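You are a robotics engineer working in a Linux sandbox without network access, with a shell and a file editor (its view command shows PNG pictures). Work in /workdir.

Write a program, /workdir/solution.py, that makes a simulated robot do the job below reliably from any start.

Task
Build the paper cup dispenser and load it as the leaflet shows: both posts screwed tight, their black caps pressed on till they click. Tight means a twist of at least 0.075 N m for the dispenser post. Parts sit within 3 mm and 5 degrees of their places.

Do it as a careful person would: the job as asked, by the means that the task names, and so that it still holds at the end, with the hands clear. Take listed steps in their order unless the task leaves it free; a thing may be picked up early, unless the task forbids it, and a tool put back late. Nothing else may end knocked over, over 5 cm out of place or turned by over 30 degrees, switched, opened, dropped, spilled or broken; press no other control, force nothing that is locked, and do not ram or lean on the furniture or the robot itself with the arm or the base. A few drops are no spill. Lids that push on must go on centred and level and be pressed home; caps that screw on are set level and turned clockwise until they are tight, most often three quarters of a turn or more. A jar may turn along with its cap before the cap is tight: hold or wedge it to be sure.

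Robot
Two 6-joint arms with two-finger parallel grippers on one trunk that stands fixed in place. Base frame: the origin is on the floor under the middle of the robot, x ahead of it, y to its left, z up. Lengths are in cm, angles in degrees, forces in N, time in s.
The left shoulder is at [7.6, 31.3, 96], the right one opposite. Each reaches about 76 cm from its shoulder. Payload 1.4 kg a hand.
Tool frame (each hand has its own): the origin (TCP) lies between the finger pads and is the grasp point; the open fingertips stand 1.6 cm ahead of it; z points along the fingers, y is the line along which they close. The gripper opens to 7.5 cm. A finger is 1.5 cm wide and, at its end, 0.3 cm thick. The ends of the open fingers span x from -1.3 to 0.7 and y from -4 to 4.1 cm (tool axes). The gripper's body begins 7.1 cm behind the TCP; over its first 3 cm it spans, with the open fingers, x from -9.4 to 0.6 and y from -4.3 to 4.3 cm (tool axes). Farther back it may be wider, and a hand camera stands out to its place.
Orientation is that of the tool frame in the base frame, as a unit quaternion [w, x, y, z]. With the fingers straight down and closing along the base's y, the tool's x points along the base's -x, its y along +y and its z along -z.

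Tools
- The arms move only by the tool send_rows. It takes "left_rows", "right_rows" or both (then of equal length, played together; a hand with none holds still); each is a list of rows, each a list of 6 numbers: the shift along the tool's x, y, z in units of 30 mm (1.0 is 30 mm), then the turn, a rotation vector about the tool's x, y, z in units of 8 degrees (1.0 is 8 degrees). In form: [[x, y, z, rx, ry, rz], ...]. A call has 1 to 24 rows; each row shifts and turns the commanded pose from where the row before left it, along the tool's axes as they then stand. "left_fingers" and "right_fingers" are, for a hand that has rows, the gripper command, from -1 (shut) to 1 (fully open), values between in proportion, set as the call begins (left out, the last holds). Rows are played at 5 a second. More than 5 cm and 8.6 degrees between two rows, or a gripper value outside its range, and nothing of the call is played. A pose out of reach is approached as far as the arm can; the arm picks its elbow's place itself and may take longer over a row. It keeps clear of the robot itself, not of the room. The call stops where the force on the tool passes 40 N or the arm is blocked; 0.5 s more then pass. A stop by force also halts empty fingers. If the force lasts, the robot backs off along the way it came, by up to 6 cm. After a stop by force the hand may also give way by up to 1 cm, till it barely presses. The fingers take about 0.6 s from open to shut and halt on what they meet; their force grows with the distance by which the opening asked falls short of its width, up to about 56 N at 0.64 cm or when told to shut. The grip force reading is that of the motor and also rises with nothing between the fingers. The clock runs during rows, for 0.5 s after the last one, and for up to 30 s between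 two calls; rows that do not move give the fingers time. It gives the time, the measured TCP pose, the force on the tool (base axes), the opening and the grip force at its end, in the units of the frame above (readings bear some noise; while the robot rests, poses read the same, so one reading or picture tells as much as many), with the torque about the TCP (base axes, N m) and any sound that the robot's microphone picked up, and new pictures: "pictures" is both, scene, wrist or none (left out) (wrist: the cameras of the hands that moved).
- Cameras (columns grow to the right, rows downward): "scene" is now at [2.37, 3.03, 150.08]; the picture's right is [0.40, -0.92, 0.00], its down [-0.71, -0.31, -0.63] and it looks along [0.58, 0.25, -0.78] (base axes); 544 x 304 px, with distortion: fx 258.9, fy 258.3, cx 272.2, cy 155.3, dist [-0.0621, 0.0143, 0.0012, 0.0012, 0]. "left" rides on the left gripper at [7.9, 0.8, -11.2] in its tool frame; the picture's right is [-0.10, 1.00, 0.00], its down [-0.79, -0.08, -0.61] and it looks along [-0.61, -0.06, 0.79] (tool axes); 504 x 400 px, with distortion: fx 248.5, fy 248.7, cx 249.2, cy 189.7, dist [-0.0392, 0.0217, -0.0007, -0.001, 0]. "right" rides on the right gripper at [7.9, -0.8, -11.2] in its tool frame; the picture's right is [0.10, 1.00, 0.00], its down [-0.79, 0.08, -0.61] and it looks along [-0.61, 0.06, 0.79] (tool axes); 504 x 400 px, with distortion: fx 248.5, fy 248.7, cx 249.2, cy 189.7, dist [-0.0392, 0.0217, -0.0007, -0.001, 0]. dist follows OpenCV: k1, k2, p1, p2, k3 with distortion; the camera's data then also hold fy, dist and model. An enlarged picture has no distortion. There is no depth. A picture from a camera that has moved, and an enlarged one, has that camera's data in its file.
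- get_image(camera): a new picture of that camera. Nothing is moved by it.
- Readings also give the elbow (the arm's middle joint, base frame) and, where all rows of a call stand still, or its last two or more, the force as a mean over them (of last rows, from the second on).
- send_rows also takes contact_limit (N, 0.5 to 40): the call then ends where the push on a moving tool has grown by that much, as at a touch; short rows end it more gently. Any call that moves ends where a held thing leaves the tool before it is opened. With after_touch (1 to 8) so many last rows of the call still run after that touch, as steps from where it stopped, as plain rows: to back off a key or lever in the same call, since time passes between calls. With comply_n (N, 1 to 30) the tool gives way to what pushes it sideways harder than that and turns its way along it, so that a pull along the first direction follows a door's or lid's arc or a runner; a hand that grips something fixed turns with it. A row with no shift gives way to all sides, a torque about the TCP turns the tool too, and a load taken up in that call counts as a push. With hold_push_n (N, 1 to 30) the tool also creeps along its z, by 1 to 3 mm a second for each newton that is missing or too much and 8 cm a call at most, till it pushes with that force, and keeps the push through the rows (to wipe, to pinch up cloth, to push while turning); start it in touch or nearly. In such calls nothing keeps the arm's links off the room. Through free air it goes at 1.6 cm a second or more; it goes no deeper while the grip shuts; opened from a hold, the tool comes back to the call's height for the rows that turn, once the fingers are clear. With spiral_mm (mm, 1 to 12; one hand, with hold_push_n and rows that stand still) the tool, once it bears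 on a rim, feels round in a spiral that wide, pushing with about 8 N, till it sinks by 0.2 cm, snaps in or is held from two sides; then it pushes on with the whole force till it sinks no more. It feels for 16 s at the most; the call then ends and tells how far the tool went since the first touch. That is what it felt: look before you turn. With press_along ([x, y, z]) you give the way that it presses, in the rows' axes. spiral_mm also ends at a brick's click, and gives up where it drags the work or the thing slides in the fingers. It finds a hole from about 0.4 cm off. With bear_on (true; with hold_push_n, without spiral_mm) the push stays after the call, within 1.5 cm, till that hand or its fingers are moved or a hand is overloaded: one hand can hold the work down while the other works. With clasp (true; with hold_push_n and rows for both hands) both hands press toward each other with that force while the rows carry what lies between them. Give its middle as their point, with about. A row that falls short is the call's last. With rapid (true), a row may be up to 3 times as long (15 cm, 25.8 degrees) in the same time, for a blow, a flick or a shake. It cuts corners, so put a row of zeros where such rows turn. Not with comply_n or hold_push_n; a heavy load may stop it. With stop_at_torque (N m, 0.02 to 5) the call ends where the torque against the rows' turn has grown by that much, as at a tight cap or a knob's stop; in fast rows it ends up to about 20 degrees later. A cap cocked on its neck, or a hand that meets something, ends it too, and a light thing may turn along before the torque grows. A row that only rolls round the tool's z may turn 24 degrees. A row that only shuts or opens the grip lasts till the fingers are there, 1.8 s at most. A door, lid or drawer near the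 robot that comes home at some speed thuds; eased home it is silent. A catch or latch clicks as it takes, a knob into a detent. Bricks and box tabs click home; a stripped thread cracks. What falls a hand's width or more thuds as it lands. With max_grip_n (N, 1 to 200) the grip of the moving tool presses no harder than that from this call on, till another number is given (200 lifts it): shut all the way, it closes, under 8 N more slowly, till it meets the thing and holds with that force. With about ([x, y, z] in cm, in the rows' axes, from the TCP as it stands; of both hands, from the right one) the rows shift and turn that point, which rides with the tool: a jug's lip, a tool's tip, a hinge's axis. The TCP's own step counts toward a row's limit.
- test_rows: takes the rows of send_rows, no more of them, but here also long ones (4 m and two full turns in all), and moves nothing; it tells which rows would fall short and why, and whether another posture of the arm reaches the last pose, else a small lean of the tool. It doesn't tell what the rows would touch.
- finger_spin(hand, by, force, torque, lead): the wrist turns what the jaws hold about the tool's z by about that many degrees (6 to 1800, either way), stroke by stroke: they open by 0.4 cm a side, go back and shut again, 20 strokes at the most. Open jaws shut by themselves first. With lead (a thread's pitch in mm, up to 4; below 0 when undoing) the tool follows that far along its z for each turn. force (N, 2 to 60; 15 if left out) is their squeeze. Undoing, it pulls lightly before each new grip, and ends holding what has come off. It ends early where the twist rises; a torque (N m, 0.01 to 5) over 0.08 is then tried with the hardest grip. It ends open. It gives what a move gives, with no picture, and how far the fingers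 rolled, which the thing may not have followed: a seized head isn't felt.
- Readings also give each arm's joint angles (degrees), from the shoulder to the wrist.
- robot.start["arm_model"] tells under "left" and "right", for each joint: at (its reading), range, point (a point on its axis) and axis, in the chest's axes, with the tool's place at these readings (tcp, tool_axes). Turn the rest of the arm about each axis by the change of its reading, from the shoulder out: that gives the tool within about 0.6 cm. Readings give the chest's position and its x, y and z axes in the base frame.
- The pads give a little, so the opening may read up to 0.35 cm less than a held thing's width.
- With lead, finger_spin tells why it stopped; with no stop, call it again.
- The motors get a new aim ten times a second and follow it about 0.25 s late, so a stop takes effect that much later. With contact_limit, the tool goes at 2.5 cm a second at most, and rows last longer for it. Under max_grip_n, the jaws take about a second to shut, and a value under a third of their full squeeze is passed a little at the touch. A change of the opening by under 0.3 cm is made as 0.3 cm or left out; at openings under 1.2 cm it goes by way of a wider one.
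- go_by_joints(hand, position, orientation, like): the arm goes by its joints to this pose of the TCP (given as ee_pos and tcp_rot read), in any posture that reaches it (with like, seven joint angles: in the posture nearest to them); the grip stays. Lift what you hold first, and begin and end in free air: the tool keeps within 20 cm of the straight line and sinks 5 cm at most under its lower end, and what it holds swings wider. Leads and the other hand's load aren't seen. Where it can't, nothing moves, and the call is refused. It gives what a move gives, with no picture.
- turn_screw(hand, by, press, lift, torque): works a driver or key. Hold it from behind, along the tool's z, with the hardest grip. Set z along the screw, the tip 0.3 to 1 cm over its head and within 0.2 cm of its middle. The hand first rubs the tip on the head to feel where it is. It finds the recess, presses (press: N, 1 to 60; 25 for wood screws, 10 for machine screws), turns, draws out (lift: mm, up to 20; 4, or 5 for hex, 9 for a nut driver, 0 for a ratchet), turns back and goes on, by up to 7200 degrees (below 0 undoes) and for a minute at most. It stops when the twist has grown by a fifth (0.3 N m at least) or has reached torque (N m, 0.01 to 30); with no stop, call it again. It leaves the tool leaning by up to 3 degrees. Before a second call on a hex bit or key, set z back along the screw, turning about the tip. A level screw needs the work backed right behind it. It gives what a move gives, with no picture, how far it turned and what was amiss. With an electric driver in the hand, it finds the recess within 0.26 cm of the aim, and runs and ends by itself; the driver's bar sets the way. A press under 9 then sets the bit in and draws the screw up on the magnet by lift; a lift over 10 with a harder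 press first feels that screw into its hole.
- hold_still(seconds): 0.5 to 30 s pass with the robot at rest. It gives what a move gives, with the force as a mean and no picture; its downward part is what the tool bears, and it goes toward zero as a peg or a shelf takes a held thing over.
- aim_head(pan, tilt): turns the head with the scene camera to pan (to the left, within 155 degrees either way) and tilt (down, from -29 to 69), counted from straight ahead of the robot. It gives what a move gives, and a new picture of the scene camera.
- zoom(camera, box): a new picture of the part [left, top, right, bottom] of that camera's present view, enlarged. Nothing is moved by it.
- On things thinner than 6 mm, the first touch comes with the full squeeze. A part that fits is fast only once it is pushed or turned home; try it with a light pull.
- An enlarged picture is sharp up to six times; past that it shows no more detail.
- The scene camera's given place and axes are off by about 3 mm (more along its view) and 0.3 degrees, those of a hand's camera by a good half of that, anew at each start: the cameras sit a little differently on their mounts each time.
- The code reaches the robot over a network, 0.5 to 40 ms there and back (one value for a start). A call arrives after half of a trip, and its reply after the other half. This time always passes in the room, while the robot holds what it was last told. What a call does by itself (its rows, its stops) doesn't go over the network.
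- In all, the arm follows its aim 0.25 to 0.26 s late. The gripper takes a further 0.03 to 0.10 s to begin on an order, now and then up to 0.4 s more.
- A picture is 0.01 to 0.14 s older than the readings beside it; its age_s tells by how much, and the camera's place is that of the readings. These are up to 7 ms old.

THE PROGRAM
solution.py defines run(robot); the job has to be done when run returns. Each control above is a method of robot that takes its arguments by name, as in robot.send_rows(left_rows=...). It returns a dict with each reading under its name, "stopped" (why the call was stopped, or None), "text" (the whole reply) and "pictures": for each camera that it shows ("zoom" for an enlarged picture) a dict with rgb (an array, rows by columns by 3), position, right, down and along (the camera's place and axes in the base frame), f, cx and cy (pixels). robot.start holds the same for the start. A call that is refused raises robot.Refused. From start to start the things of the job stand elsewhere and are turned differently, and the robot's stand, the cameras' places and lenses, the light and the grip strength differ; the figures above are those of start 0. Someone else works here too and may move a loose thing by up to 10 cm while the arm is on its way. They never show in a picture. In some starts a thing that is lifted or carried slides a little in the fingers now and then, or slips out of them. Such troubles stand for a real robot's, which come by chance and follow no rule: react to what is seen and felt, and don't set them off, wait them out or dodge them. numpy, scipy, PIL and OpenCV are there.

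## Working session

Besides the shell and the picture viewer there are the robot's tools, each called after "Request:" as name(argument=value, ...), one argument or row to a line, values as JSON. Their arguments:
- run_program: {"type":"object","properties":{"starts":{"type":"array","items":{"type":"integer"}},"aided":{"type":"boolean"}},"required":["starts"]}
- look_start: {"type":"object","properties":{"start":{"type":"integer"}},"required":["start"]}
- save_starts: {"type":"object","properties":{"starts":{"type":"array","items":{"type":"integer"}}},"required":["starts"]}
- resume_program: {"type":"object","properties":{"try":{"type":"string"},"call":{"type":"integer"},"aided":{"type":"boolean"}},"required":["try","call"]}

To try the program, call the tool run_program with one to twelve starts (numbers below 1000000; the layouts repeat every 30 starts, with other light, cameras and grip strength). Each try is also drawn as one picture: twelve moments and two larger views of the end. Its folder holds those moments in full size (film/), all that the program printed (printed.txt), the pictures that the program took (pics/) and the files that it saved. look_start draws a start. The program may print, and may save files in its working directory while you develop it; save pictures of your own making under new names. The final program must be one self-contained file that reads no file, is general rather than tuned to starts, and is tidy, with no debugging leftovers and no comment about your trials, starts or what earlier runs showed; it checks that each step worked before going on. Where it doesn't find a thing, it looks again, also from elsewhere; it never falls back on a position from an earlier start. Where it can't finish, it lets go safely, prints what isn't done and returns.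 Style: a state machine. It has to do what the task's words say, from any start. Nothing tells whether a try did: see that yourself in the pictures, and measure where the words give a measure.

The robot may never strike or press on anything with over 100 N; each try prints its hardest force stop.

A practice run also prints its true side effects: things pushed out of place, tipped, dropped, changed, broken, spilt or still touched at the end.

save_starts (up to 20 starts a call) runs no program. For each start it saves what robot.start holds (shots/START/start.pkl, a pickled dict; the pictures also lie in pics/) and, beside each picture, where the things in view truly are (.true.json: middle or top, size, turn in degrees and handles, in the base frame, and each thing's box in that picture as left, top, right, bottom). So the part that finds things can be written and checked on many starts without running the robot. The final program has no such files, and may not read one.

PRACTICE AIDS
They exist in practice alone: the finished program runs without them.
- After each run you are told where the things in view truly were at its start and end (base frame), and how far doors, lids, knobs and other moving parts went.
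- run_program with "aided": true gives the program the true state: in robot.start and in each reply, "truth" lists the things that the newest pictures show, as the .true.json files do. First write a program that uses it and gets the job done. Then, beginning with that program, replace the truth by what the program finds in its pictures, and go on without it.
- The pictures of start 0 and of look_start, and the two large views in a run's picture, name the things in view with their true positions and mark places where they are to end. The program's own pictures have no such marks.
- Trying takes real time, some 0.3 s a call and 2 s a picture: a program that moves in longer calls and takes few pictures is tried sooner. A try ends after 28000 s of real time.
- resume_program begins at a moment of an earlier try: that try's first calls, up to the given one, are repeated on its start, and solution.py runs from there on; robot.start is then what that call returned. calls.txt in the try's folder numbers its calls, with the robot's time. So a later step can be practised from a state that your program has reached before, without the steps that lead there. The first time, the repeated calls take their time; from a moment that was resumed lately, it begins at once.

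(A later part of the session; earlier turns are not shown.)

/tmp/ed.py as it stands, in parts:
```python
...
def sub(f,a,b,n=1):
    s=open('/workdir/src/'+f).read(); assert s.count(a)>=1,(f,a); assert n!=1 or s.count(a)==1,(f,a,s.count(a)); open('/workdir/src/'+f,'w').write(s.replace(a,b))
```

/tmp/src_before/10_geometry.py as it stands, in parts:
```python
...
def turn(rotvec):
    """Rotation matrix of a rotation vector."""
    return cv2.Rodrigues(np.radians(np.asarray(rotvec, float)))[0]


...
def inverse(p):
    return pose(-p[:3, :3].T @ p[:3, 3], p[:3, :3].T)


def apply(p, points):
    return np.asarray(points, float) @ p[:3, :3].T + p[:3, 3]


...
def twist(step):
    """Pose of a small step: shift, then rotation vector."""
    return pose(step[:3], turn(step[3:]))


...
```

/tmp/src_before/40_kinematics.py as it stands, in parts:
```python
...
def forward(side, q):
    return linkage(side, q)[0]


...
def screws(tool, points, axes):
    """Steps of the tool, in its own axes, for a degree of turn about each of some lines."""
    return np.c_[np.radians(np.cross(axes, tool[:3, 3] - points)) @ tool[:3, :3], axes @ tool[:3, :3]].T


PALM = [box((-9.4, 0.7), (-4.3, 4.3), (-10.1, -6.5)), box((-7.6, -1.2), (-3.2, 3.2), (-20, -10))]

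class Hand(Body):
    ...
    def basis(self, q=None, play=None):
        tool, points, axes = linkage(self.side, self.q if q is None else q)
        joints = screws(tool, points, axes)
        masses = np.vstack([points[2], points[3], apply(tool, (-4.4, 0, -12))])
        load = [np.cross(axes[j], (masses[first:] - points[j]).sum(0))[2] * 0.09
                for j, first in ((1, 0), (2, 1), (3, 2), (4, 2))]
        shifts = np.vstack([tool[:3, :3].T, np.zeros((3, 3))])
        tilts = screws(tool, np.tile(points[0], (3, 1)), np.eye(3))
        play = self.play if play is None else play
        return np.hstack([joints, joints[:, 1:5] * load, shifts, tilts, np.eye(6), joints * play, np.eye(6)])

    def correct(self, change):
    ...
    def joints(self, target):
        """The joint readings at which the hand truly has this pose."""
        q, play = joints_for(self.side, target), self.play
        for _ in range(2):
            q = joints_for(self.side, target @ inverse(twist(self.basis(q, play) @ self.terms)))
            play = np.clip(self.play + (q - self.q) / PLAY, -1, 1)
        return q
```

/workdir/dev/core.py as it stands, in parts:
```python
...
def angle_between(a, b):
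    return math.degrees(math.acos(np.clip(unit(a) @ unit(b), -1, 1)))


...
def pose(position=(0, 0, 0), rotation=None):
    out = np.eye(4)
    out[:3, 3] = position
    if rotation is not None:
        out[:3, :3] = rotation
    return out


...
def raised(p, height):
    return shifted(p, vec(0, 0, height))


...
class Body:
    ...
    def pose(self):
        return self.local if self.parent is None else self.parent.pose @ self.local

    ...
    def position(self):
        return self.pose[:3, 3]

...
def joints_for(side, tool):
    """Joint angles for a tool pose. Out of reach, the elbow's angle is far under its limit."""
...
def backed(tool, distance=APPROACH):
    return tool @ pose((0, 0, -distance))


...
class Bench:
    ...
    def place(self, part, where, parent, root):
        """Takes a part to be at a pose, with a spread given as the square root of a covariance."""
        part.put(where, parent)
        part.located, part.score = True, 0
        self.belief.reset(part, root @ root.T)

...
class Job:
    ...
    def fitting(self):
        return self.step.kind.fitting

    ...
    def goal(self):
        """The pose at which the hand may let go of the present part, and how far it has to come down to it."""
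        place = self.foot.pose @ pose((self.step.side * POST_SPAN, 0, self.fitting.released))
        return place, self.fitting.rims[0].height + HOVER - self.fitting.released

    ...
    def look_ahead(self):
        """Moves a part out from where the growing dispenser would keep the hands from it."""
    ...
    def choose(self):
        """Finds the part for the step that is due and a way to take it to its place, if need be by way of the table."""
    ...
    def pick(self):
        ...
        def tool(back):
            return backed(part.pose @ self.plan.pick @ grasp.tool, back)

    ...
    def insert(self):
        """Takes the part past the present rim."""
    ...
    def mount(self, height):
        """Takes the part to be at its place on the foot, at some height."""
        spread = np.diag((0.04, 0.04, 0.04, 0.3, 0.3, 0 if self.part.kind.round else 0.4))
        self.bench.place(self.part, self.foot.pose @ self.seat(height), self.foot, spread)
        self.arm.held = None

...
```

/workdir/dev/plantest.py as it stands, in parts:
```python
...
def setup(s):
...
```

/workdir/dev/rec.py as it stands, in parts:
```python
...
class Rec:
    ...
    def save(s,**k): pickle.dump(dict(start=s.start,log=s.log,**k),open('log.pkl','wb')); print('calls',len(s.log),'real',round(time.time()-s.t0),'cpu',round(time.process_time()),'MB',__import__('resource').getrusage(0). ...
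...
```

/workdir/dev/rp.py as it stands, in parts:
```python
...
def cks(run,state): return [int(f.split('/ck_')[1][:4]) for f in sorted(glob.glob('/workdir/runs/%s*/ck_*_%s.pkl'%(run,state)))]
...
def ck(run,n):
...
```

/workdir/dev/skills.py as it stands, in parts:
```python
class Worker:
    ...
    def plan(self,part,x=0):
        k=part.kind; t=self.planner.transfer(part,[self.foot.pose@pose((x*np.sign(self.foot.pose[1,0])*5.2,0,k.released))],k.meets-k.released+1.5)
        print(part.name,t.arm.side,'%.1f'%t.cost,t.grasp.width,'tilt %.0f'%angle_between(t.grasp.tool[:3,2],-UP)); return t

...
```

```bash
cd /workdir; cat dev/plantest.py; cat dev/elb.py; cat dev/rp.py; cat dev/devjob.py
```

```text
import sys; sys.path.insert(0,'/workdir/dev')
from lab import *
LAY=pickle.load(open('/workdir/dev/layouts.pkl','rb'))
class Fake:
    def aim_head(s,**k): return s.start
def setup(s):
    f=Fake(); f.start=pickle.load(open(f'/workdir/shots/{s}/start.pkl','rb')); job=Job(f); B=bodies(LAY[s]); bench=job.bench
    if sum(b.kind is POST for b in B)<2: p=[b for b in B if b.kind is POST][0]; B.append(Part(POST,shifted(p.pose,(0,-64,0))))
    if sum(b.kind is BOARD for b in B)<2: p=[b for b in B if b.kind is BOARD][0]; B.append(Part(BOARD,shifted(p.pose,(0,-50,0))))
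    for b in B:
        p=[p for p in bench.of(b.kind) if not p.located][0]; T=b.pose
        if b.kind is FOOT and T[1,0]<0: T=T@pose(rotation=turn_z(180))
        if lean(T)>3 and b.kind.round:
            Rm=T[:3,:3]
            if (Rm[0,2]>0)==(b.kind is CAP) or 5<lean(T)<80 and Rm[0,2]<0: T=pose(b.middle,turn_z(180)@Rm)@pose((0,0,-b.kind.height/2))
        bench.place(p,T,None,np.zeros((6,6)))
    bench.front=min(b.corners()[:,0].min() for b in B if b.kind is BOARD)-12
    for a in job.arms.values():
        T=mirrored(a,*LOOKOUTS[0]); a.body.shape,a.space=a.shape_at(T),a.space_at(T)
    bench.examine=lambda p:None
    return job
if __name__=='__main__':
  for s in (map(int,sys.argv[1:]) if sys.argv[1:] else range(30)):
    job=setup(s); out=[]; t0=time.time()
    for st in STEPS:
        try:
            while 1:
                nxt=job.look_ahead(); nxt==job.choose and job.choose(); t=job.plan; th=angle_between(t.grasp.tool[:3,2],-UP)*np.sign(t.grasp.tool[0,2])
                out.append('%s:%s%.1f/%d%s'%(job.part.name[:3]+('' if job.part.kind.round else '(%.0f,%.0f)'%tuple(t.grasp.tool[:2,3])),t.arm.side[0],t.cost,th,'' if job.plan.direct else '>>(%d,%d,%d)'%(*t.place[:2,3],lean(t.place))))
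                if job.plan.direct: break
                job.part.put(raised(t.place,-0.05))
        except Setback as e: out.append('**'+str(e)); job.part=[p for p in job.bench.of(st.kind) if p not in job.fitted][0]
        job.mount(st.kind.fitting.seat); job.fitted.append(job.part)
    print(s,job.foot.position[:2].round(),' '.join(out),'%.0fs'%(time.time()-t0),flush=True)
import pickle,glob,sys,re,numpy as np
for d in sorted(sum([glob.glob('/workdir/runs/%s*'%a) for a in sys.argv[1:]],[])):
    try: L=pickle.load(open(d+'/log.pkl','rb'))['log']
    except Exception: continue
    T=open(d+'/trace.txt').read().split('\n'); marks=[]
    for l in T:
        m=re.match(r'\[(\d+) \d+s\] (PICK|CARRY|SCREW|REVIEW|SET_DOWN)( [a-z]+)?',l)
        if m: marks.append((int(m[1]),m[2]+(m[3] or '')))
    out=[]
    for (a,n),(b,_) in zip(marks,marks[1:]):
        if n=='SCREW': continue
        for side in ('left','right'):
            E=[L[i]['reply'][side+'_joint angles'][3] for i in range(a,min(b,len(L))) if side+'_rows' in L[i]['args']]
            if E and min(E)<38:
                errs=[np.array(x.split(),float) for l in T if (m:=re.match(r'\[(\d+) ',l)) and a<int(m[1])<=b and ' look ' in l for x in re.findall(r'true-est \[([^\]]*)\]',l) if ' foot ' not in l]
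                out.append('%s@%d %s %.0f (%.1f)'%(n,a,side[0],min(E),np.ptp(errs,axis=0).max() if errs else 0))
    if out: print(d.split('/')[-1].replace('start',''),'; '.join(out))
"""offline replay of a logged run from a checkpoint"""
from devjob import *
import __main__,devjob
class Replay:
    class Refused(Exception): pass
    def __init__(s,run,n):
        s.dir=glob.glob('/workdir/runs/%s*'%run)[0]; s.L=pickle.load(open(s.dir+'/log.pkl','rb'))['log']; s.n=n; s.truth=None
        fs=sorted(glob.glob(s.dir+'/pics/*_zoom.png'),key=lambda f:int(f.split('/')[-1].split('_')[0])); ns=[k+1 for k,e in enumerate(s.L) if e['name']=='zoom']; assert len(fs)==len(ns),(len(fs),len(ns)); s.files=dict(zip(ns,fs))
    def reply(s,n):
        e=s.L[n-1]; r=dict(e['reply']); s.truth=r.get('truth') or s.truth
        r['pictures']={c:{**p,'rgb':cv2.imread(s.files[n])[...,::-1].copy()} for c,p in r['pictures'].items()}
        return r
    def __getattr__(s,name):
        def f(**k):
            s.n+=1; e=s.L[s.n-1]; assert e['name']==name and e['args'].get('camera')==k.get('camera'),(s.n,e['name'],name); return s.reply(s.n)
        return f
def cks(run,state): return [int(f.split('/ck_')[1][:4]) for f in sorted(glob.glob('/workdir/runs/%s*/ck_*_%s.pkl'%(run,state)))]
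_L={}
class OldTransfer:
    def __new__(c,*a): return Transfer(*a) if len(a)==7 else Transfer(a[0],None,*a[1:])
class U(pickle.Unpickler):
    def find_class(s,m,n): return OldTransfer if n=='Transfer' else super().find_class(m,n)
def ck(run,n):
    j=U(open(sorted(glob.glob('/workdir/runs/%s*/ck_%04d_*.pkl'%(run,n)))[0],'rb')).load()
    if run not in _L: _L.clear(); _L[run]=Replay(run,n)
    j.link.robot=_L[run]; j.link.robot.n=n
    for t in j.bench.parts: t.shape=t.kind.shape
    for a in j.arms.values():
        if not hasattr(a,'space'): a.space=a.space_at(a.pose); a.fell_short=False
    if not hasattr(j.planner,'random'): j.planner.random,j.planner.unrest=np.random.default_rng(0),0
    if not hasattr(j.planner,'regrets'): j.planner.regrets=[]
    if not hasattr(j.bench,'phantoms'): j.bench.phantoms=[]
    JOB[0]=j; return j
def true_axis(part):
    R=JOB[0].link.robot; ts=[t for t in R.truth if [v for a,v in KEY.items() if a in t['name']][-1:]==[part.kind]]
    if not ts: return None
    t=min(ts,key=lambda t:norm(t['centre']-part.middle)); return np.array(t['centre']),t['tilt']
import sys; sys.path.insert(0,'/workdir/dev')
from lab import *
import lab,traceback
JOB=[None]; OUT=[None]
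def now(): j=JOB[0]; return j.base+len(j.link.robot.log)
def say(*a,loud=False):
    j=JOB[0]; line=' '.join(map(str,('[%d %.0fs]'%(now(),j.link.robot.last.get('time_s',0)),*a)))
    OUT[0].write(line+'\n'); OUT[0].flush()
    if loud: print(line[:200],flush=True)
def truth(part):
    R=JOB[0].link.robot
    if not R.truth: return ''
    ts=[t for t in R.truth if [v for a,v in KEY.items() if a in t['name']][-1:]==[part.kind]]
    if not ts: return 'unseen'
    mid=part.middle if part.kind is not FOOT else part.position
    t=min(ts,key=lambda t:norm(t['centre']-mid)); return 'true-est %s tilt %s z0 %.1f'%(t['centre']-mid,t['tilt'],t['foot_top_z'][0]-TABLE)
def where(j):
    p=j.part
    if p is None or p.parent is None: return []
    return ['off',j.offset(),'lean %.1f yaw %.1f'%(lean(p.pose),0 if p.kind.round else wrap(azimuth((inverse(j.foot.pose)@p.pose)[:3,0]),180))]
def shoot(pictures,things,tag=''):
    j=JOB[0]
    for k,p in enumerate(pictures): cv2.imwrite('shot%04d_%d_%s%s.jpg'%(now(),k,j.state,tag),draw(p,things)[...,::-1],[1,90])
    j.link.robot.log[-1]['fit']=[(p.camera.pose.copy(),[(t.name,t.pose.copy()) for t in things],{s:(a.pose.copy(),a.opening) for s,a in j.arms.items()}) for p in pictures]
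def wrap_(cls,name):
    def deco(g):
        f=getattr(cls,name); setattr(cls,name,lambda *a,**k:g(f,*a,**k))
    return deco
def install():
    @wrap_(Bench,'correct')
    def _(f,b,pictures,expected=()):
        j=JOB[0]; p=j.part if j.part and j.part.located else b.foot; before=p.pose.copy(); foot=b.foot.pose.copy()
        try: fit=f(b,pictures,expected)
        except Setback: shoot(pictures,b.things,'_bad'); raise
        say('  look',[q.camera.name[0]+'%.0f'%(q.f/255) for q in pictures],'all %.2f'%fit.match()[0],p.name,'%.2f/%d'%fit.match(p),'moved',p.position-before[:3,3],'%.1f'%gap(before,p.pose)[1],*where(j),truth(p),*(['FOOT',b.foot.position-foot[:3,3]] if gap(foot,b.foot.pose)[0]>0.05 else []))
        shoot(pictures,b.things); return fit
    @wrap_(Bench,'best_of')
    def _(f,b,pictures,part,starts,spread):
        r=f(b,pictures,part,starts,spread); say('  best_of',part.name,'%.2f'%r,'from first %.2f %.1f'%gap(starts[0],part.pose),truth(part))
        if r<SEEN: shoot(pictures,b.besides(part)+[part],'_low')
        return r
    @wrap_(Search,'find')
    def _(f,s,kind):
        r=f(s,kind); say('  find',kind.name,'%.2f'%r.score,*([r.part.middle,'lean %.0f'%lean(r.part.pose),truth(r.part)] if r.part else [])); return r
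    @wrap_(Bench,'check')
    def _(f,b):
        ts=b.things; r=f(b); say('  check',*['%s %.2f%s'%(t.name,t.score,'' if t.located else ' LOST') for t in ts if t.parent is None and t.kind is not LEAFLET],loud=any(not t.located for t in ts)); return r
    for n in('settle','feed','wiggle','press'):
        @wrap_(Arm,n)
        def _(f,arm,*a,n=n,**k):
            r=f(arm,*a,**k); say('  ',n,r if not isinstance(r,dict) else a[1],*where(JOB[0]),'miss %s'%arm.miss(a[0],a[1] if len(a)>1 else (0,0,0)) if n in('settle','feed') else '','lag',arm.aim-arm.q-arm.bias); return r
    @wrap_(Arm,'command')
    def _(f,arm,*a,**k):
        r=f(arm,*a,**k); x=[l for l in extra(r) if 'stops so far' not in l]
        if x: say('   !',x,loud='torque' not in str(x) and 'snap' not in str(x))
        return r
class P(pickle.Pickler):
    def reducer_override(s,o):
        if isinstance(o,Kind): return getkind,(o.name,)
        if isinstance(o,Step): return getstep,(STEPS.index(o),)
        if isinstance(o,Rim): return getrim,[(k.name,i) for k in KINDS if k.fitting for i,r in enumerate(k.fitting.rims) if r is o][0]
        if isinstance(o,(Lathe,Slab)) and id(o) in SOLIDS: return getsolid,SOLIDS[id(o)]
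        return NotImplemented
SOLIDS={id(s):(k.name,i) for k in KINDS for i,s in enumerate(k.shape)}
def getkind(n): return [k for k in KINDS if k.name==n][0]
def getsolid(n,i): return getkind(n).shape[i]
def getstep(i): return STEPS[i]
def getrim(n,i): return getkind(n).fitting.rims[i]
def drive(robot,resume=None,until=None,hook=None):
    R=Rec(robot); OUT[0]=open('trace.txt','w')
    if resume:
        job=pickle.load(open(sorted(glob.glob('/workdir/runs/%s*/ck_%04d_*.pkl'%resume))[0],'rb')); job.link.robot=R; job.base=resume[1]; state=getattr(job,job.state)
        for t in job.bench.parts: t.shape=t.kind.shape
    else: job=Job(R); job.base=0; state=job.start
    JOB[0]=job; install()
    try:
        if hook: state=hook(job) or state
        while state:
            job.state=state.__name__; n=now(); job.link.robot=None
            if job.state not in('choose','look_ahead') and not glob.glob('ck_%04d_*'%n): P(open('ck_%04d_%s.pkl'%(n,job.state),'wb')).dump(job)
            job.link.robot=R
            if until and until(job): break
            g=job.plan and job.plan.grasp
            say(job.state.upper(),*([job.part.name,job.arm.side,'w %.1f'%g.width,'at',g.tool[:3,3],'tilt %.0f cost %.1f'%(angle_between(g.tool[:3,2],-UP)*np.sign(g.tool[0,2]),job.plan.cost),'' if job.plan.direct else 'RELAY'] if job.state in('pick','carry') else ['opening',job.arm.opening] if job.state=='lift' else ['turned %.0f'%job.turned] if job.state=='release' else []))
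            try: state=state()
            except (Setback,robot.Refused) as e: say('SETBACK in',job.state,job.step.kind.name,e); print('[%d] %s:'%(now(),job.state),end=' '); state=job.after(e)
        say('END fitted',len(job.fitted),loud=True)
    except Exception: traceback.print_exc(file=sys.stdout)
    finally: R.save()
```

```bash
cd /workdir; cat > dev/elbplan.py <<'E'
from plantest import *
for s in (map(int,sys.argv[1:]) if sys.argv[1:] else range(30)):
    job=setup(s); out=[]; t0=time.time()
    for st in STEPS:
        try:
            while 1:
                nxt=job.look_ahead(); nxt==job.choose and job.choose(); t=job.plan; th=angle_between(t.grasp.tool[:3,2],-UP)*np.sign(t.grasp.tool[0,2])
                a=job.part.pose@t.pick@t.grasp.tool; b=t.place@t.grasp.tool; drop=job.goal()[1] if t.direct else 2.5
                ea=joints_for(t.arm.side,np.array([a,backed(a),raised(a,3)]))[:,2].min(); eb=joints_for(t.arm.side,np.array([b,backed(b),raised(b,drop)]))[:,2].min()
                if min(ea,eb)<46 or not t.direct or t.cost>3: out.append('%s:%s%.1f/%d e%.0f,%.0f%s'%(job.part.name[:3],t.arm.side[0],t.cost,th,ea,eb,'' if job.plan.direct else '>>'))
                if job.plan.direct: break
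                job.part.put(raised(t.place,-0.05))
        except Setback as e: out.append('**'+str(e)); job.part=[p for p in job.bench.of(st.kind) if p not in job.fitted][0]
        job.mount(st.kind.fitting.seat); job.fitted.append(job.part)
    print(s,job.foot.position[:2].round(),' | '.join(out),'%.0fs'%(time.time()-t0),flush=True)
E
cd dev; export OMP_NUM_THREADS=1; (timeout 550 python elbplan.py $(seq 0 14) > ../o1.txt 2>&1 &  timeout 550 python elbplan.py $(seq 15 29) > ../o2.txt 2>&1; wait); cat ../o1.txt ../o2.txt
```

```text
0 [55. 16.] whi:l6.9/56 e42,41 | cup:r0.7/70 e45,51 40s
1 [50.  6.]  2s
2 [53. 13.] whi:r6.0/0 e80,73>> | whi:l3.2/-21 e94,59 6s
3 [50. -2.] whi:r2.4/34 e145,38 3s
4 [50.  8.] whi:r2.4/34 e146,35 2s
5 [44.  3.] col:l0.8/6 e100,45 | whi:r1.3/14 e139,42 2s
6 [41. 11.] whi:r1.4/21 e136,38 | cap:l7.0/-84 e134,85>> 11s
7 [48.  6.] cup:l0.2/42 e45,73 2s
8 [53.  2.] whi:r5.4/0 e85,72>> | cap:l3.4/-49 e145,74 | cap:r3.5/-49 e144,51 5s
9 [48. 13.] cap:l4.0/-70 e144,83 2s
10 [44.  4.] whi:r4.8/0 e121,95>> | cap:r3.4/77 e113,132 8s
11 [48. 11.] whi:r5.4/0 e97,67>> | lid:l0.5/27 e45,75 6s
12 [52.  7.]  2s
13 [50.  3.] whi:r5.3/0 e101,95>> | whi:l2.4/21 e115,46 6s
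14 [54.  4.] whi:r5.7/-6 e77,73>> 5s
15 [52.  3.] whi:r1.4/42 e139,45 2s
16 [51.  7.] whi:r5.6/0 e88,94>> | cap:l3.5/-63 e141,61 5s
17 [42.  3.]  2s
18 [47. -6.] cap:l7.3/-70 e143,108>> 11s
19 [54.  3.] blu:l1.5/42 e142,44 | whi:r6.2/0 e85,75>> | whi:l2.9/42 e134,41 | **the cap is not to be seen 8s
20 [50. 12.] cup:l0.3/49 e45,89 2s
21 [45.  8.] whi:r3.8/49 e141,45 2s
22 [50.  2.]  2s
23 [42.  4.] cap:l6.8/-84 e137,67>> 13s
24 [47. 13.] cup:l6.3/-98 e43,86>> | whi:r1.7/42 e146,41 7s
25 [42. -1.]  2s
26 [44. 15.] tub:l0.2/34 e45,105 | whi:l1.0/14 e43,77 2s
27 [51. -6.] whi:r2.8/42 e139,41 | cap:r0.6/21 e115,46 2s
28 [52.  4.] **the collar is not to be seen 2s
29 [50. 12.] cap:l6.8/-91 e82,82>> 8s
```

```bash
cd /workdir; ls runs | grep -E '^03[012]' | tr '\n' ' '; grep -nE "PICK|CARRY|SETBACK|REDIRECT|SLIDE|RELEASE" runs/032_start357/trace.txt | tail -22 | cut -c1-150; python dev/elb.py 029 031 032
```

```text
030_start301 030_start307 030_start308 030_start312 030_start317 030_start322 030_start326 030_start327 031_start300 031_start304 031_start305 031_start308 031_start311 031_start313 031_start320 031_start327 032_start330 032_start338 032_start339 032_start351 032_start354 032_start355 032_start357 032_start359 168:[288 555s] CARRY blue plate left w 2.6 at [-5.38 -0.07  1.21] tilt 42 cost 0.6 
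195:[347 604s] SLIDE
200:[357 617s] RELEASE turned 0
211:[374 631s] PICK collar left w 0.3 at [0.49 2.9  3.05] tilt -42 cost 1.1 
218:[389 648s] REDIRECT
219:[389 648s] CARRY collar left w 0.3 at [0.79 2.97 3.01] tilt -42 cost 0.0 
236:[415 669s] SLIDE
239:[418 672s] RELEASE turned 0
250:[435 685s] PICK tube left w 5.5 at [0.  0.  8.2] tilt 56 cost 0.8 
259:[452 704s] REDIRECT
260:[452 704s] CARRY tube left w 5.5 at [ 0.06 -0.11  7.84] tilt 56 cost 0.2 
283:[486 746s] SLIDE
286:[488 748s] RELEASE turned 0
297:[505 761s] PICK white plate right w 2.6 at [4.62 0.   1.1 ] tilt 49 cost 4.6 
304:[520 779s] REDIRECT
305:[520 779s] CARRY white plate right w 2.6 at [4.72 0.06 1.19] tilt 49 cost 2.1 
321:[551 805s] SETBACK in align white plate the white plate has slid in the fingers
327:[554 818s] SETBACK in review white plate a move was stopped in row 22 (right hand): the arm was blocked
339:[576 818s] REDIRECT
340:[576 818s] SETBACK in redirect white plate no way to put the white plate down
351:[598 818s] REDIRECT
352:[598 818s] SETBACK in redirect white plate no way to put the white plate down
029_258 CARRY blue@241 l 32 (1.9); CARRY tube@422 l 28 (3.8)
031_311 PICK lid@872 l 31 (0.1)
031_327 PICK post@151 r 36 (0.3); PICK cups@804 r 36 (0.5)
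032_357 PICK post@163 r 23 (2.7); CARRY white@520 r 14 (10.3)
```

```bash
cd /workdir; sed -n 297,326p runs/032_start357/trace.txt | cut -c1-210; cat dev/qs.py; python dev/qs.py 032_start357 520 552 right; python dev/qs.py 032_start357 160 182 right
```

```text
[505 761s] PICK white plate right w 2.6 at [4.62 0.   1.1 ] tilt 49 cost 4.6 
[509 770s]   look ['r1', 'r2'] all 0.76 white plate 0.82/495 moved [-0.04 -0.01  0.01] 0.1 true-est [-0.72 -0.05 -0.07] tilt 0 z0 1.6
[511 771s]   look ['r1'] all 0.74 white plate 0.80/233 moved [-0.01 -0.   -0.  ] 0.0 true-est [-0.71 -0.05 -0.07] tilt 0 z0 1.6
[517 776s]    settle False miss [-0.08  0.04 -0.  ] lag [-0.2  -0.48 -0.09  0.09  0.3   0.3 ]
[518 778s] LIFT opening 2.51
[520 779s]   best_of white plate 0.65 from first 0.03 0.6 true-est [-0.82 -0.03 -0.11] tilt 0 z0 4.4
[520 779s]   look ['r1'] all 0.68 white plate 0.66/191 moved [-0.03  0.07 -0.02] 0.1 off [-27.82   4.39   4.63] lean 0.2 yaw 84.7 true-est [-0.79 -0.1  -0.09] tilt 0 z0 4.4
[520 779s] REDIRECT
[520 779s] CARRY white plate right w 2.6 at [4.72 0.06 1.19] tilt 49 cost 2.1 
[522 784s]   best_of white plate 0.65 from first 0.01 0.1 true-est [1.12 0.66 6.45] tilt 12 z0 27.0
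[522 784s]   look ['r1'] all 0.55 white plate 0.67/192 moved [-0.   -0.01 -0.03] 0.1 off [ 0.27  0.19 21.65] lean 1.0 yaw 0.1 true-est [1.12 0.67 6.48] tilt 12 z0 27.0
[524 784s]   look ['r1', 's4'] all 0.53 white plate 0.49/268 moved [-0.07 -0.03 -0.01] 0.1 off [ 0.25  0.26 21.65] lean 1.0 yaw 0.0 true-est [1.39 0.8  7.98] tilt 16 z0 28.1
[526 784s]   look ['r1', 's5'] all 0.52 white plate 0.49/282 moved [-0.03 -0.01 -0.  ] 0.1 off [ 0.24  0.29 21.64] lean 1.0 yaw 0.1 true-est [1.52 0.81 8.69] tilt 18 z0 28.7
[528 790s]   look ['l1'] all 0.35 white plate 0.10/34 moved [-0.   -0.   -0.04] 0.1 off [ 0.44 -0.29 23.08] lean 4.0 yaw 0.1 true-est [-3.02 -1.03 -1.15] tilt 4 z0 21.5
[530 790s]   best_of white plate 0.37 from first 0.01 0.1 true-est [-3.02 -1.03 -1.14] tilt 4 z0 21.5
[530 790s]   look ['r1', 'l4'] all 0.36 white plate 0.38/344 moved [ 0.02 -0.03  0.08] 0.1 off [ 0.42 -0.3  23.15] lean 4.0 yaw 0.1 true-est [-3.04 -1.   -1.22] tilt 4 z0 21.5
[530 790s] ALIGN
[533 793s]   look ['r1', 'l4'] all 0.41 white plate 0.41/337 moved [ 0.    0.01 -0.03] 0.2 off [ 0.05 -0.32 22.54] lean 3.4 yaw 0.3 true-est [-2.59 -0.84 -0.8 ] tilt 4 z0 21.4
[539 799s]    settle False off [ 0.31 -0.37 20.98] lean 2.2 yaw 0.3 miss [-0.35 -0.34 -0.82] lag [-0.11  3.27  0.2   3.1  -1.88 -0.19]
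[541 799s]   look ['r1', 'l4'] all 0.37 white plate 0.39/338 moved [ 0.13 -0.    0.13] 1.4 off [ 0.3  -0.5  21.11] lean 1.7 yaw 0.4 true-est [-3.05 -1.02 -1.48] tilt 1 z0 19.5
[547 805s]    settle False off [ 0.1   0.32 20.63] lean 2.4 yaw -0.0 miss [ 0.32 -0.07 -0.48] lag [ 0.39  4.85  1.38 -0.13 -4.02  0.42]
[549 805s]   look ['r1', 'l3'] all 0.28 white plate 0.18/323 moved [ 0.01 -0.01  0.15] 1.1 off [ 0.09  0.31 20.78] lean 1.4 yaw 0.1 true-est [-2.18 -0.84 -1.05] tilt 3 z0 19.4
[551 805s]   best_of white plate 0.32 from first 2.47 28.9 true-est [-4.36 -1.46 -1.64] tilt 4 z0 19.3
[551 805s]   look ['r1', 'l3'] all 0.27 white plate 0.36/112 moved [ 0.02 -0.07 -0.02] 0.5 off [ 0.73 -1.98 21.45] lean 3.2 yaw 29.1 true-est [-4.39 -1.39 -1.62] tilt 4 z0 19.3
[551 805s] SETBACK in align white plate the white plate has slid in the fingers
[551 805s] RECOVER
[552 805s]   best_of white plate 0.47 from first 0.29 3.9 true-est [-4.76 -1.24 -1.47] tilt 5 z0 19.1
[552 805s]   look ['r1'] all 0.19 white plate 0.49/102 moved [ 0.05 -0.01 -0.03] 0.3 off [ 0.74 -2.18 21.19] lean 4.6 yaw 31.4 true-est [-4.81 -1.23 -1.44] tilt 5 z0 19.1
[552 805s] REVIEW
[554 818s]    ! ['heard: thud, thud, thud', 'stopped in row 22 (right hand): the arm was blocked; the commanded pose is now the measured one']
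import pickle,glob,sys,numpy as np
np.set_printoptions(precision=1,suppress=True,linewidth=200)
d=glob.glob('/workdir/runs/%s*'%sys.argv[1])[0]; L=pickle.load(open(d+'/log.pkl','rb'))['log']; side=sys.argv[4]
for n in range(int(sys.argv[2]),int(sys.argv[3])+1):
    e=L[n-1]; a=e['args']; r=e['reply']
    if side+'_ee_pos' not in r: continue
    q=np.array(r[side+'_joint angles'])[[0,1,3,4,5,6]]
    print(n,'%.1fs'%r['time_s'],[k[0]+str(len(a[k])) for k in a if 'rows' in k],'S' if r['stopped'] else ' ',np.array(r[side+'_ee_pos']),q,'w%.1f'%r[side+'_gripper_width'],np.array(r[side+'_wrist_force']),[k[:40] for k in r if 'reach' in k or 'moving' in k or 'still' in k])
521 784.4s ['r21']   [50.7 -1.7 95.2] [ 22.6  63.4  18.9  84.3  45.1 -62.9] w2.5 [ 4.8  1.7 -0.6] []
527 790.4s ['l19']   [51.3 -1.5 96.6] [ 22.6  61.   20.8  81.8  45.  -62.8] w2.5 [2.4 1.2 0.9] []
531 793.3s ['r3']   [51.4 -2.  96.1] [ 22.1  63.3  17.2  84.5  45.3 -63.7] w2.5 [0.9 0.6 0.2] []
534 794.6s ['r2']   [51.2 -2.  94.2] [ 22.1  64.1  19.8  83.3  45.1 -63.3] w2.5 [-5.2 -2.7 -0.9] []
535 795.6s ['r2']   [51.3 -2.  94.3] [ 22.1  64.3  19.3  83.3  45.1 -63.2] w2.5 [-4.  -1.6 -0.9] []
536 796.5s ['r2']   [51.4 -1.9 95.3] [ 22.1  64.   17.6  83.9  45.1 -63.1] w2.5 [-5.1 -1.6  2. ] []
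537 797.4s ['r2']   [51.5 -1.7 94.9] [ 22.   65.2  16.7  83.9  44.1 -63.2] w2.5 [ 1.5 -0.3  6.1] []
538 798.3s ['r2']   [51.3 -1.8 94. ] [ 22.1  65.5  17.9  83.6  44.2 -63.1] w2.5 [-3.4 -0.9  2.7] []
539 799.2s ['r2']   [51.5 -1.7 94.6] [ 22.   65.6  16.4  84.2  44.3 -63.2] w2.5 [-3.6 -1.   6.3] []
542 800.5s ['r2']   [50.6 -2.1 93. ] [ 22.   65.7  19.7  84.5  44.3 -63.1] w2.5 [1.3 0.9 4.1] []
543 801.5s ['r2']   [50.9 -2.2 94.2] [ 22.   64.9  18.2  85.2  45.2 -62.7] w2.5 [-2.8 -1.1  1.8] []
544 802.4s ['r2']   [51.2 -2.  95.1] [ 22.   65.2  15.8  85.3  44.7 -62.6] w2.5 [-4.5 -2.6  9.3] []
545 803.4s ['r2']   [50.6 -2.1 93.7] [ 21.8  67.7  14.2  87.5  43.8 -62.6] w2.5 [-1.7 -0.4  8.5] []
546 804.5s ['r2']   [51.  -1.9 96. ] [ 21.8  64.8  14.9  86.1  43.7 -62.3] w2.5 [-4.9 -3.7 11.1] []
547 805.4s ['r2']   [50.8 -2.  94.3] [ 21.4  66.8  15.2  86.6  42.  -62.6] w2.5 [-4.  -2.2 14.1] []
164 315.4s ['r1']   [ 27.6 -43.7 100.5] [-45.1  -4.6 104.2  77.4  56.6 -72.9] w3.6 [ 0.1  0.5 -0.9] []
165 318.9s ['r15']   [ 60.3 -34.8  88.2] [-4.1 48.3 60.2 43.  94.9  7.2] w3.6 [ 0.2 -0.2  0.2] []
168 320.1s ['r2']   [ 61.7 -34.9  86.3] [-3.9 53.5 55.4 42.8 95.5  7.8] w3.6 [-11.1  -0.2  -0.7] []
170 321.2s ['r2']   [ 63.9 -34.9  85.9] [-3.9 59.  46.5 44.5 95.3  7.6] w3.6 [-3.7  0.3  1.4] []
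171 322.1s ['r2']   [ 63.6 -35.   85.2] [-3.9 59.6 46.5 44.8 95.4  7.4] w3.6 [-0.8 -1.   1.3] []
172 323.0s ['r2']   [ 63.1 -34.9  84.8] [-3.9 59.9 46.6 45.9 95.4  7.4] w3.6 [-5.7  0.5  1.1] []
173 324.0s ['r2']   [ 63.2 -35.   85. ] [-3.9 59.8 46.4 45.7 95.5  7.4] w3.6 [11.9 -0.6  0.5] []
174 324.9s ['r2']   [ 63.3 -34.9  85. ] [-3.8 60.1 45.8 46.2 95.5  7.4] w3.6 [ 0.4  0.  -1.9] []
175 325.9s ['r2']   [ 63.5 -34.9  85.3] [-3.8 60.5 44.4 47.  95.5  7.4] w3.6 [ 1.8  0.  -0.9] []
176 329.4s ['r1']   [ 63.4 -34.9  85.4] [-3.8 60.  45.3 46.4 95.6  7.2] w1.1 [-2.7  0.1 -1.8] []
177 330.5s ['r3']   [ 63.3 -34.9  87.1] [-3.8 62.7 35.6 54.9 95.7  7.5] w1.1 [12.9 -0.8  0.8] []
179 332.0s ['r2']   [ 62.5 -34.7  86.5] [-3.7 66.9 27.9 61.8 95.4  7.5] w1.1 [ 8.4 -0.6 -0.9] []
181 333.4s ['r3']   [ 62.9 -34.7  90.9] [-3.7 64.8 22.8 65.4 95.3  7.6] w1.1 [6.1 0.1 0.7] []
```

```bash
cd /workdir; cat src/00_head.py src/10_geometry.py; grep -n "joints_for\|\.joints(" src/*.py | cut -c1-170
```

```text
"""Builds and loads the paper cup dispenser."""
import collections
import contextlib
import functools
import itertools
import math

import cv2
import numpy as np
from numpy.linalg import norm
from scipy import ndimage
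from scipy.sparse.csgraph import dijkstra
from scipy.spatial import ConvexHull
from scipy.spatial.distance import cdist
from scipy.spatial.transform import Rotation
# ---------------------------------------------------------------- geometry
# Lengths are in cm and angles in degrees. A pose is a 4x4 matrix.


def vec(*values):
    return np.array(values, float)


def unit(v):
    return np.asarray(v, float) / max(norm(v), 1e-9)


def turn(rotvec):
    """Rotation matrix of a rotation vector."""
    return cv2.Rodrigues(np.radians(np.asarray(rotvec, float)))[0]


def rotvec(matrix):
    return Rotation.from_matrix(matrix).as_rotvec(degrees=True)


def turn_x(angle):
    return turn((angle, 0, 0))


def turn_y(angle):
    return turn((0, angle, 0))


def turn_z(angle):
    return turn((0, 0, angle))


def angle_between(a, b):
    return math.degrees(math.acos(np.clip(unit(a) @ unit(b), -1, 1)))


def azimuth(v):
    return math.degrees(math.atan2(v[1], v[0]))


def heading(angle):
    return vec(math.cos(math.radians(angle)), math.sin(math.radians(angle)), 0)


def pose(position=(0, 0, 0), rotation=None):
    out = np.eye(4)
    out[:3, 3] = position
    if rotation is not None:
        out[:3, :3] = rotation
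    return out


def inverse(p):
    return pose(-p[:3, :3].T @ p[:3, 3], p[:3, :3].T)


def apply(p, points):
    return np.asarray(points, float) @ p[:3, :3].T + p[:3, 3]


def shifted(p, offset):
    return pose(p[:3, 3] + offset, p[:3, :3])


def raised(p, height):
    return shifted(p, vec(0, 0, height))


def twist(step):
    """Pose of a small step: shift, then rotation vector."""
    return pose(step[:3], turn(step[3:]))


def untwist(p):
    return np.r_[p[:3, 3], rotvec(p[:3, :3])]


def blend(a, b, share):
    delta = rotvec(a[:3, :3].T @ b[:3, :3])
    return pose(a[:3, 3] + share * (b[:3, 3] - a[:3, 3]), a[:3, :3] @ turn(share * delta))


def gap(a, b):
    """Distance and angle between two poses."""
    return norm(a[:3, 3] - b[:3, 3]), norm(rotvec(a[:3, :3].T @ b[:3, :3]))


def differ(a, b, distance, angle):
    return (np.array(gap(a, b)) > (distance, angle)).any()


def lean(p):
    """How far a pose's z axis is from upright."""
    return angle_between(p[:3, 2], UP)


UP = vec(0, 0, 1)
FINGERS_DOWN = np.diag([-1.0, 1.0, -1.0])


def tool_pose(position, bearing=0.0, tilt=0.0, bank=0.0):
    """Fingers down, the camera on the side opposite to bearing, tips tilted toward bearing."""
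    return pose(position, turn_z(bearing) @ turn_y(-tilt) @ turn_x(bank) @ FINGERS_DOWN)
src/40_kinematics.py:39:def joints_for(side, tool):
src/40_kinematics.py:118:        q, play = joints_for(self.side, target), self.play
src/40_kinematics.py:120:            q = joints_for(self.side, target @ inverse(twist(self.basis(q, play) @ self.terms)))
src/45_arm.py:93:        balls = self.balls(joints_for(self.side, tool[None]), self.opening)[0]
src/45_arm.py:157:        return self.run([self.hand.joints(blend(self.pose, target, (k + 1) / count)) for k in range(count)], **options)
src/45_arm.py:212:                path = [self.hand.joints(raised(target, height - owed - share * stride)) for share in (0.5, 1)]
src/45_arm.py:242:        q = np.vstack([joints_for(self.side, self.pose), q])
src/45_arm.py:249:        return self.run([self.hand.joints(tool) for tool in tools])
src/50_planner.py:74:        q = joints_for(arm.side, paths)
src/50_planner.py:86:        lifted = joints_for(arm.side, upright_path(tools, [3])[0])
src/50_planner.py:183:        q, given = np.array([arm.hand.joints(tool) for tool in tools]), len(tools) // 2
src/50_planner.py:184:        free = (joint_room(q) > 5) & (self.room(arm, joints_for(arm.side, tools), 2.8, skip=[post]) > 0.7)
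src/50_planner.py:202:        q = joints_for(arm.side, np.array(tools))
src/50_planner.py:216:        q = joints_for(arm.side, paths)
src/50_planner.py:222:        ends = joints_for(arm.side, np.array([arm.pose, goal]))
src/50_planner.py:262:    q = joints_for(arm.side, upright_path(tools, [0, rise]))
src/50_planner.py:278:    q = joints_for(side, np.array(tools))
src/70_job.py:103:        q = joints_for(self.arm.side, np.array([self.over(height) for height in heights]))
src/70_job.py:244:        self.planner.regrets.append((arm, joints_for(arm.side, raised(tool(0), 3))))
src/70_job.py:409:            return arm.run([arm.hand.joints(raised(tools[k], rise)) for k in picks], **options)
```

```bash
cd /workdir; cp -r src dev/src_032; cat dev/ed.py; cat > t.py <<'E'
import sys; sys.path.insert(0,'dev')
from ed import *
sub('10_geometry.py','''def twist(step):
    """Pose of a small step: shift, then rotation vector."""
    return pose(step[:3], turn(step[3:]))
''','''def twist(step):
    """Pose of a small step: shift, then rotation vector. It also takes a stack of steps."""
    out = np.zeros(step.shape[:-1] + (4, 4))
    rotations = Rotation.from_rotvec(step[..., 3:].reshape(-1, 3), degrees=True).as_matrix()
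    out[..., :3, :3], out[..., :3, 3], out[..., 3, 3] = rotations.reshape(step.shape[:-1] + (3, 3)), step[..., :3], 1
    return out
''')
sub('40_kinematics.py','''    return np.c_[np.radians(np.cross(axes, tool[:3, 3] - points)) @ tool[:3, :3], axes @ tool[:3, :3]].T
''','''    shifts = np.radians(np.cross(axes, tool[..., None, :3, 3] - points))
    return np.concatenate([shifts @ tool[..., :3, :3], axes @ tool[..., :3, :3]], -1).swapaxes(-1, -2)
''')
sub('40_kinematics.py','''        masses = np.vstack([points[2], points[3], apply(tool, (-4.4, 0, -12))])
        load = [np.cross(axes[j], (masses[first:] - points[j]).sum(0))[2] * 0.09
                for j, first in ((1, 0), (2, 1), (3, 2), (4, 2))]
        shifts = np.vstack([tool[:3, :3].T, np.zeros((3, 3))])
        tilts = screws(tool, np.tile(points[0], (3, 1)), np.eye(3))
        play = self.play if play is None else play
        return np.hstack([joints, joints[:, 1:5] * load, shifts, tilts, np.eye(6), joints * play, np.eye(6)])
''','''        masses = np.stack([points[..., 2, :], points[..., 3, :], tool[..., :3, :] @ (-4.4, 0, -12, 1)], -2)
        levers = BORNE @ masses - BORNE.sum(1)[:, None] * points[..., 1:5, :]
        sag = joints[..., 1:5] * 0.09 * np.cross(axes[..., 1:5, :], levers)[..., None, :, 2]
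        shifts = np.eye(6, 3) @ tool[..., :3, :3].swapaxes(-1, -2)
        tilts = screws(tool, points[..., :1, :], np.eye(3))
        slack = joints * (self.play if play is None else play)[..., None, :]
        same = np.broadcast_to(np.eye(6), joints.shape)
        return np.concatenate([joints, sag, shifts, tilts, same, slack, same], -1)
''')
sub('40_kinematics.py','''PALM = [box(''','''BORNE = np.array([(1, 1, 1), (0, 1, 1), (0, 0, 1), (0, 0, 1)])  # which of elbow, wrist and hand the inner joints bear
PALM = [box(''')
sub('40_kinematics.py','''target @ inverse(twist(self.basis(q, play) @ self.terms)))''','''target @ np.linalg.inv(twist(self.basis(q, play) @ self.terms)))''')
E
cat > t2.py <<'E'
import sys; sys.path.insert(0,'dev')
from rp import *
out=[]
j=ck('032_start357',cks('032_start357','carry')[5]); h=j.arm.hand
rng=np.random.default_rng(0)
Q=rng.uniform((-40,0,50,-60,-60,-90),(40,60,120,60,60,90),(20,6)); T=forward(h.side,Q)
t0=time.time(); r=np.array([h.joints(t) for t in T]); print((time.time()-t0)/20)
if len(sys.argv)>1: print(np.abs(r-np.load('/tmp/r.npy')).max(), np.abs(h.joints(T)-r).max()); T=np.tile(T,(4,1,1)); t0=time.time(); h.joints(T); print(time.time()-t0); t0=time.time(); joints_for(h.side,T); print(time.time()-t0)
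else: np.save('/tmp/r.npy',r)
E
export OMP_NUM_THREADS=1; python t2.py; python t.py; python t2.py 1
```

```text
import re
def sub(f,a,b,n=1):
    s=open('/workdir/src/'+f).read(); assert s.count(a)>=1,(f,a); assert n!=1 or s.count(a)==1,(f,a,s.count(a)); open('/workdir/src/'+f,'w').write(s.replace(a,b))Traceback (most recent call last):
  File "/workdir/t2.py", line 4, in <module>
    j=ck('032_start357',cks('032_start357','carry')[5]); h=j.arm.hand
                        ~~~~~~~~~~~~~~~~~~~~~~~~~~~^^^
IndexError: list index out of range
Traceback (most recent call last):
  File "/workdir/t2.py", line 4, in <module>
    j=ck('032_start357',cks('032_start357','carry')[5]); h=j.arm.hand
                        ~~~~~~~~~~~~~~~~~~~~~~~~~~~^^^
IndexError: list index out of range
```

```bash
cd /workdir; head -20 dev/lab.py; ls runs/032_start357/ | grep ck_ | tr '\n' ' ' | cut -c1-900; sed -i "s/cks('032_start357','carry')\[5\]/cks('032_start357','lift')[-1]/" t2.py; export OMP_NUM_THREADS=1; mv src src_new; cp -r dev/src_032 src; python t2.py; rm -r src; mv src_new src; python t2.py 1
```

```text
import sys,glob; sys.path.insert(0,'/workdir/dev')
from view import *
import base as B
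from rec import *
import os,importlib
_src='\n\n'.join(open(f).read() for f in sorted(glob.glob('/workdir/src/*.py')))
if not os.path.exists('/workdir/dev/core.py') or open('/workdir/dev/core.py').read()!=_src: open('/workdir/dev/core.py','w').write(_src)
from core import *
np.set_printoptions(precision=2,suppress=True,linewidth=170)
KEY={'foot':FOOT,'blue':BLUE_PLATE,'white':WHITE_PLATE,'collar':COLLAR,'tube':TUBE,'cup stack':CUPS,'lid':LID,'dispenser post':POST,'cap':CAP,'board':BOARD}
def bodies(truth):
    out=[]
    for t in truth:
        k=[v for a,v in KEY.items() if a in t['name']]
        if not k: continue
        k=k[-1]; Rm=turn_z(t['yaw'])@turn_x(t['tilt'])
        out.append(Part(k,pose([*t['centre'][:2],t['foot_top_z'][0]],Rm) if t['tilt']<3 else pose(t['centre'],Rm)@pose((0,0,-k.height/2))))
    return out
def draw(pic,parts,others=(),sc=1,gam=0.7):
    im=cv2.resize((255*(pic.rgb/255.)**gam).astype(np.uint8),None,fx=sc,fy=sc,interpolation=cv2.INTER_CUBIC)
ck_0001_start.pkl ck_0020_calibrate.pkl ck_0034_review.pkl ck_0046_pick.pkl ck_0054_lift.pkl ck_0056_redirect.pkl ck_0066_align.pkl ck_0084_insert.pkl ck_0095_screw.pkl ck_0130_release.pkl ck_0132_inspect.pkl ck_0135_review.pkl ck_0163_pick.pkl ck_0176_lift.pkl ck_0182_redirect.pkl ck_0192_align.pkl ck_0216_insert.pkl ck_0223_screw.pkl ck_0257_release.pkl ck_0259_inspect.pkl ck_0262_review.pkl ck_0273_pick.pkl ck_0286_lift.pkl ck_0288_redirect.pkl ck_0298_align.pkl ck_0313_insert.pkl ck_0319_align.pkl ck_0336_insert.pkl ck_0347_slide.pkl ck_0357_release.pkl ck_0359_inspect.pkl ck_0362_review.pkl ck_0374_pick.pkl ck_0387_lift.pkl ck_0389_redirect.pkl ck_0399_align.pkl ck_0410_insert.pkl ck_0415_slide.pkl ck_0418_release.pkl ck_0420_inspect.pkl ck_0423_review.pkl ck_0435_pick.pkl ck_0448_lift.pkl ck_0452_redirect.pkl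 ck_0462_align.pkl ck_0475_insert.pkl ck_0486_slide.pkl ck_0488_release.pk
0.0005894899368286133
0.000497281551361084
1.4921397450962104e-13 0.0
0.000978231430053711
6.794929504394531e-05
```

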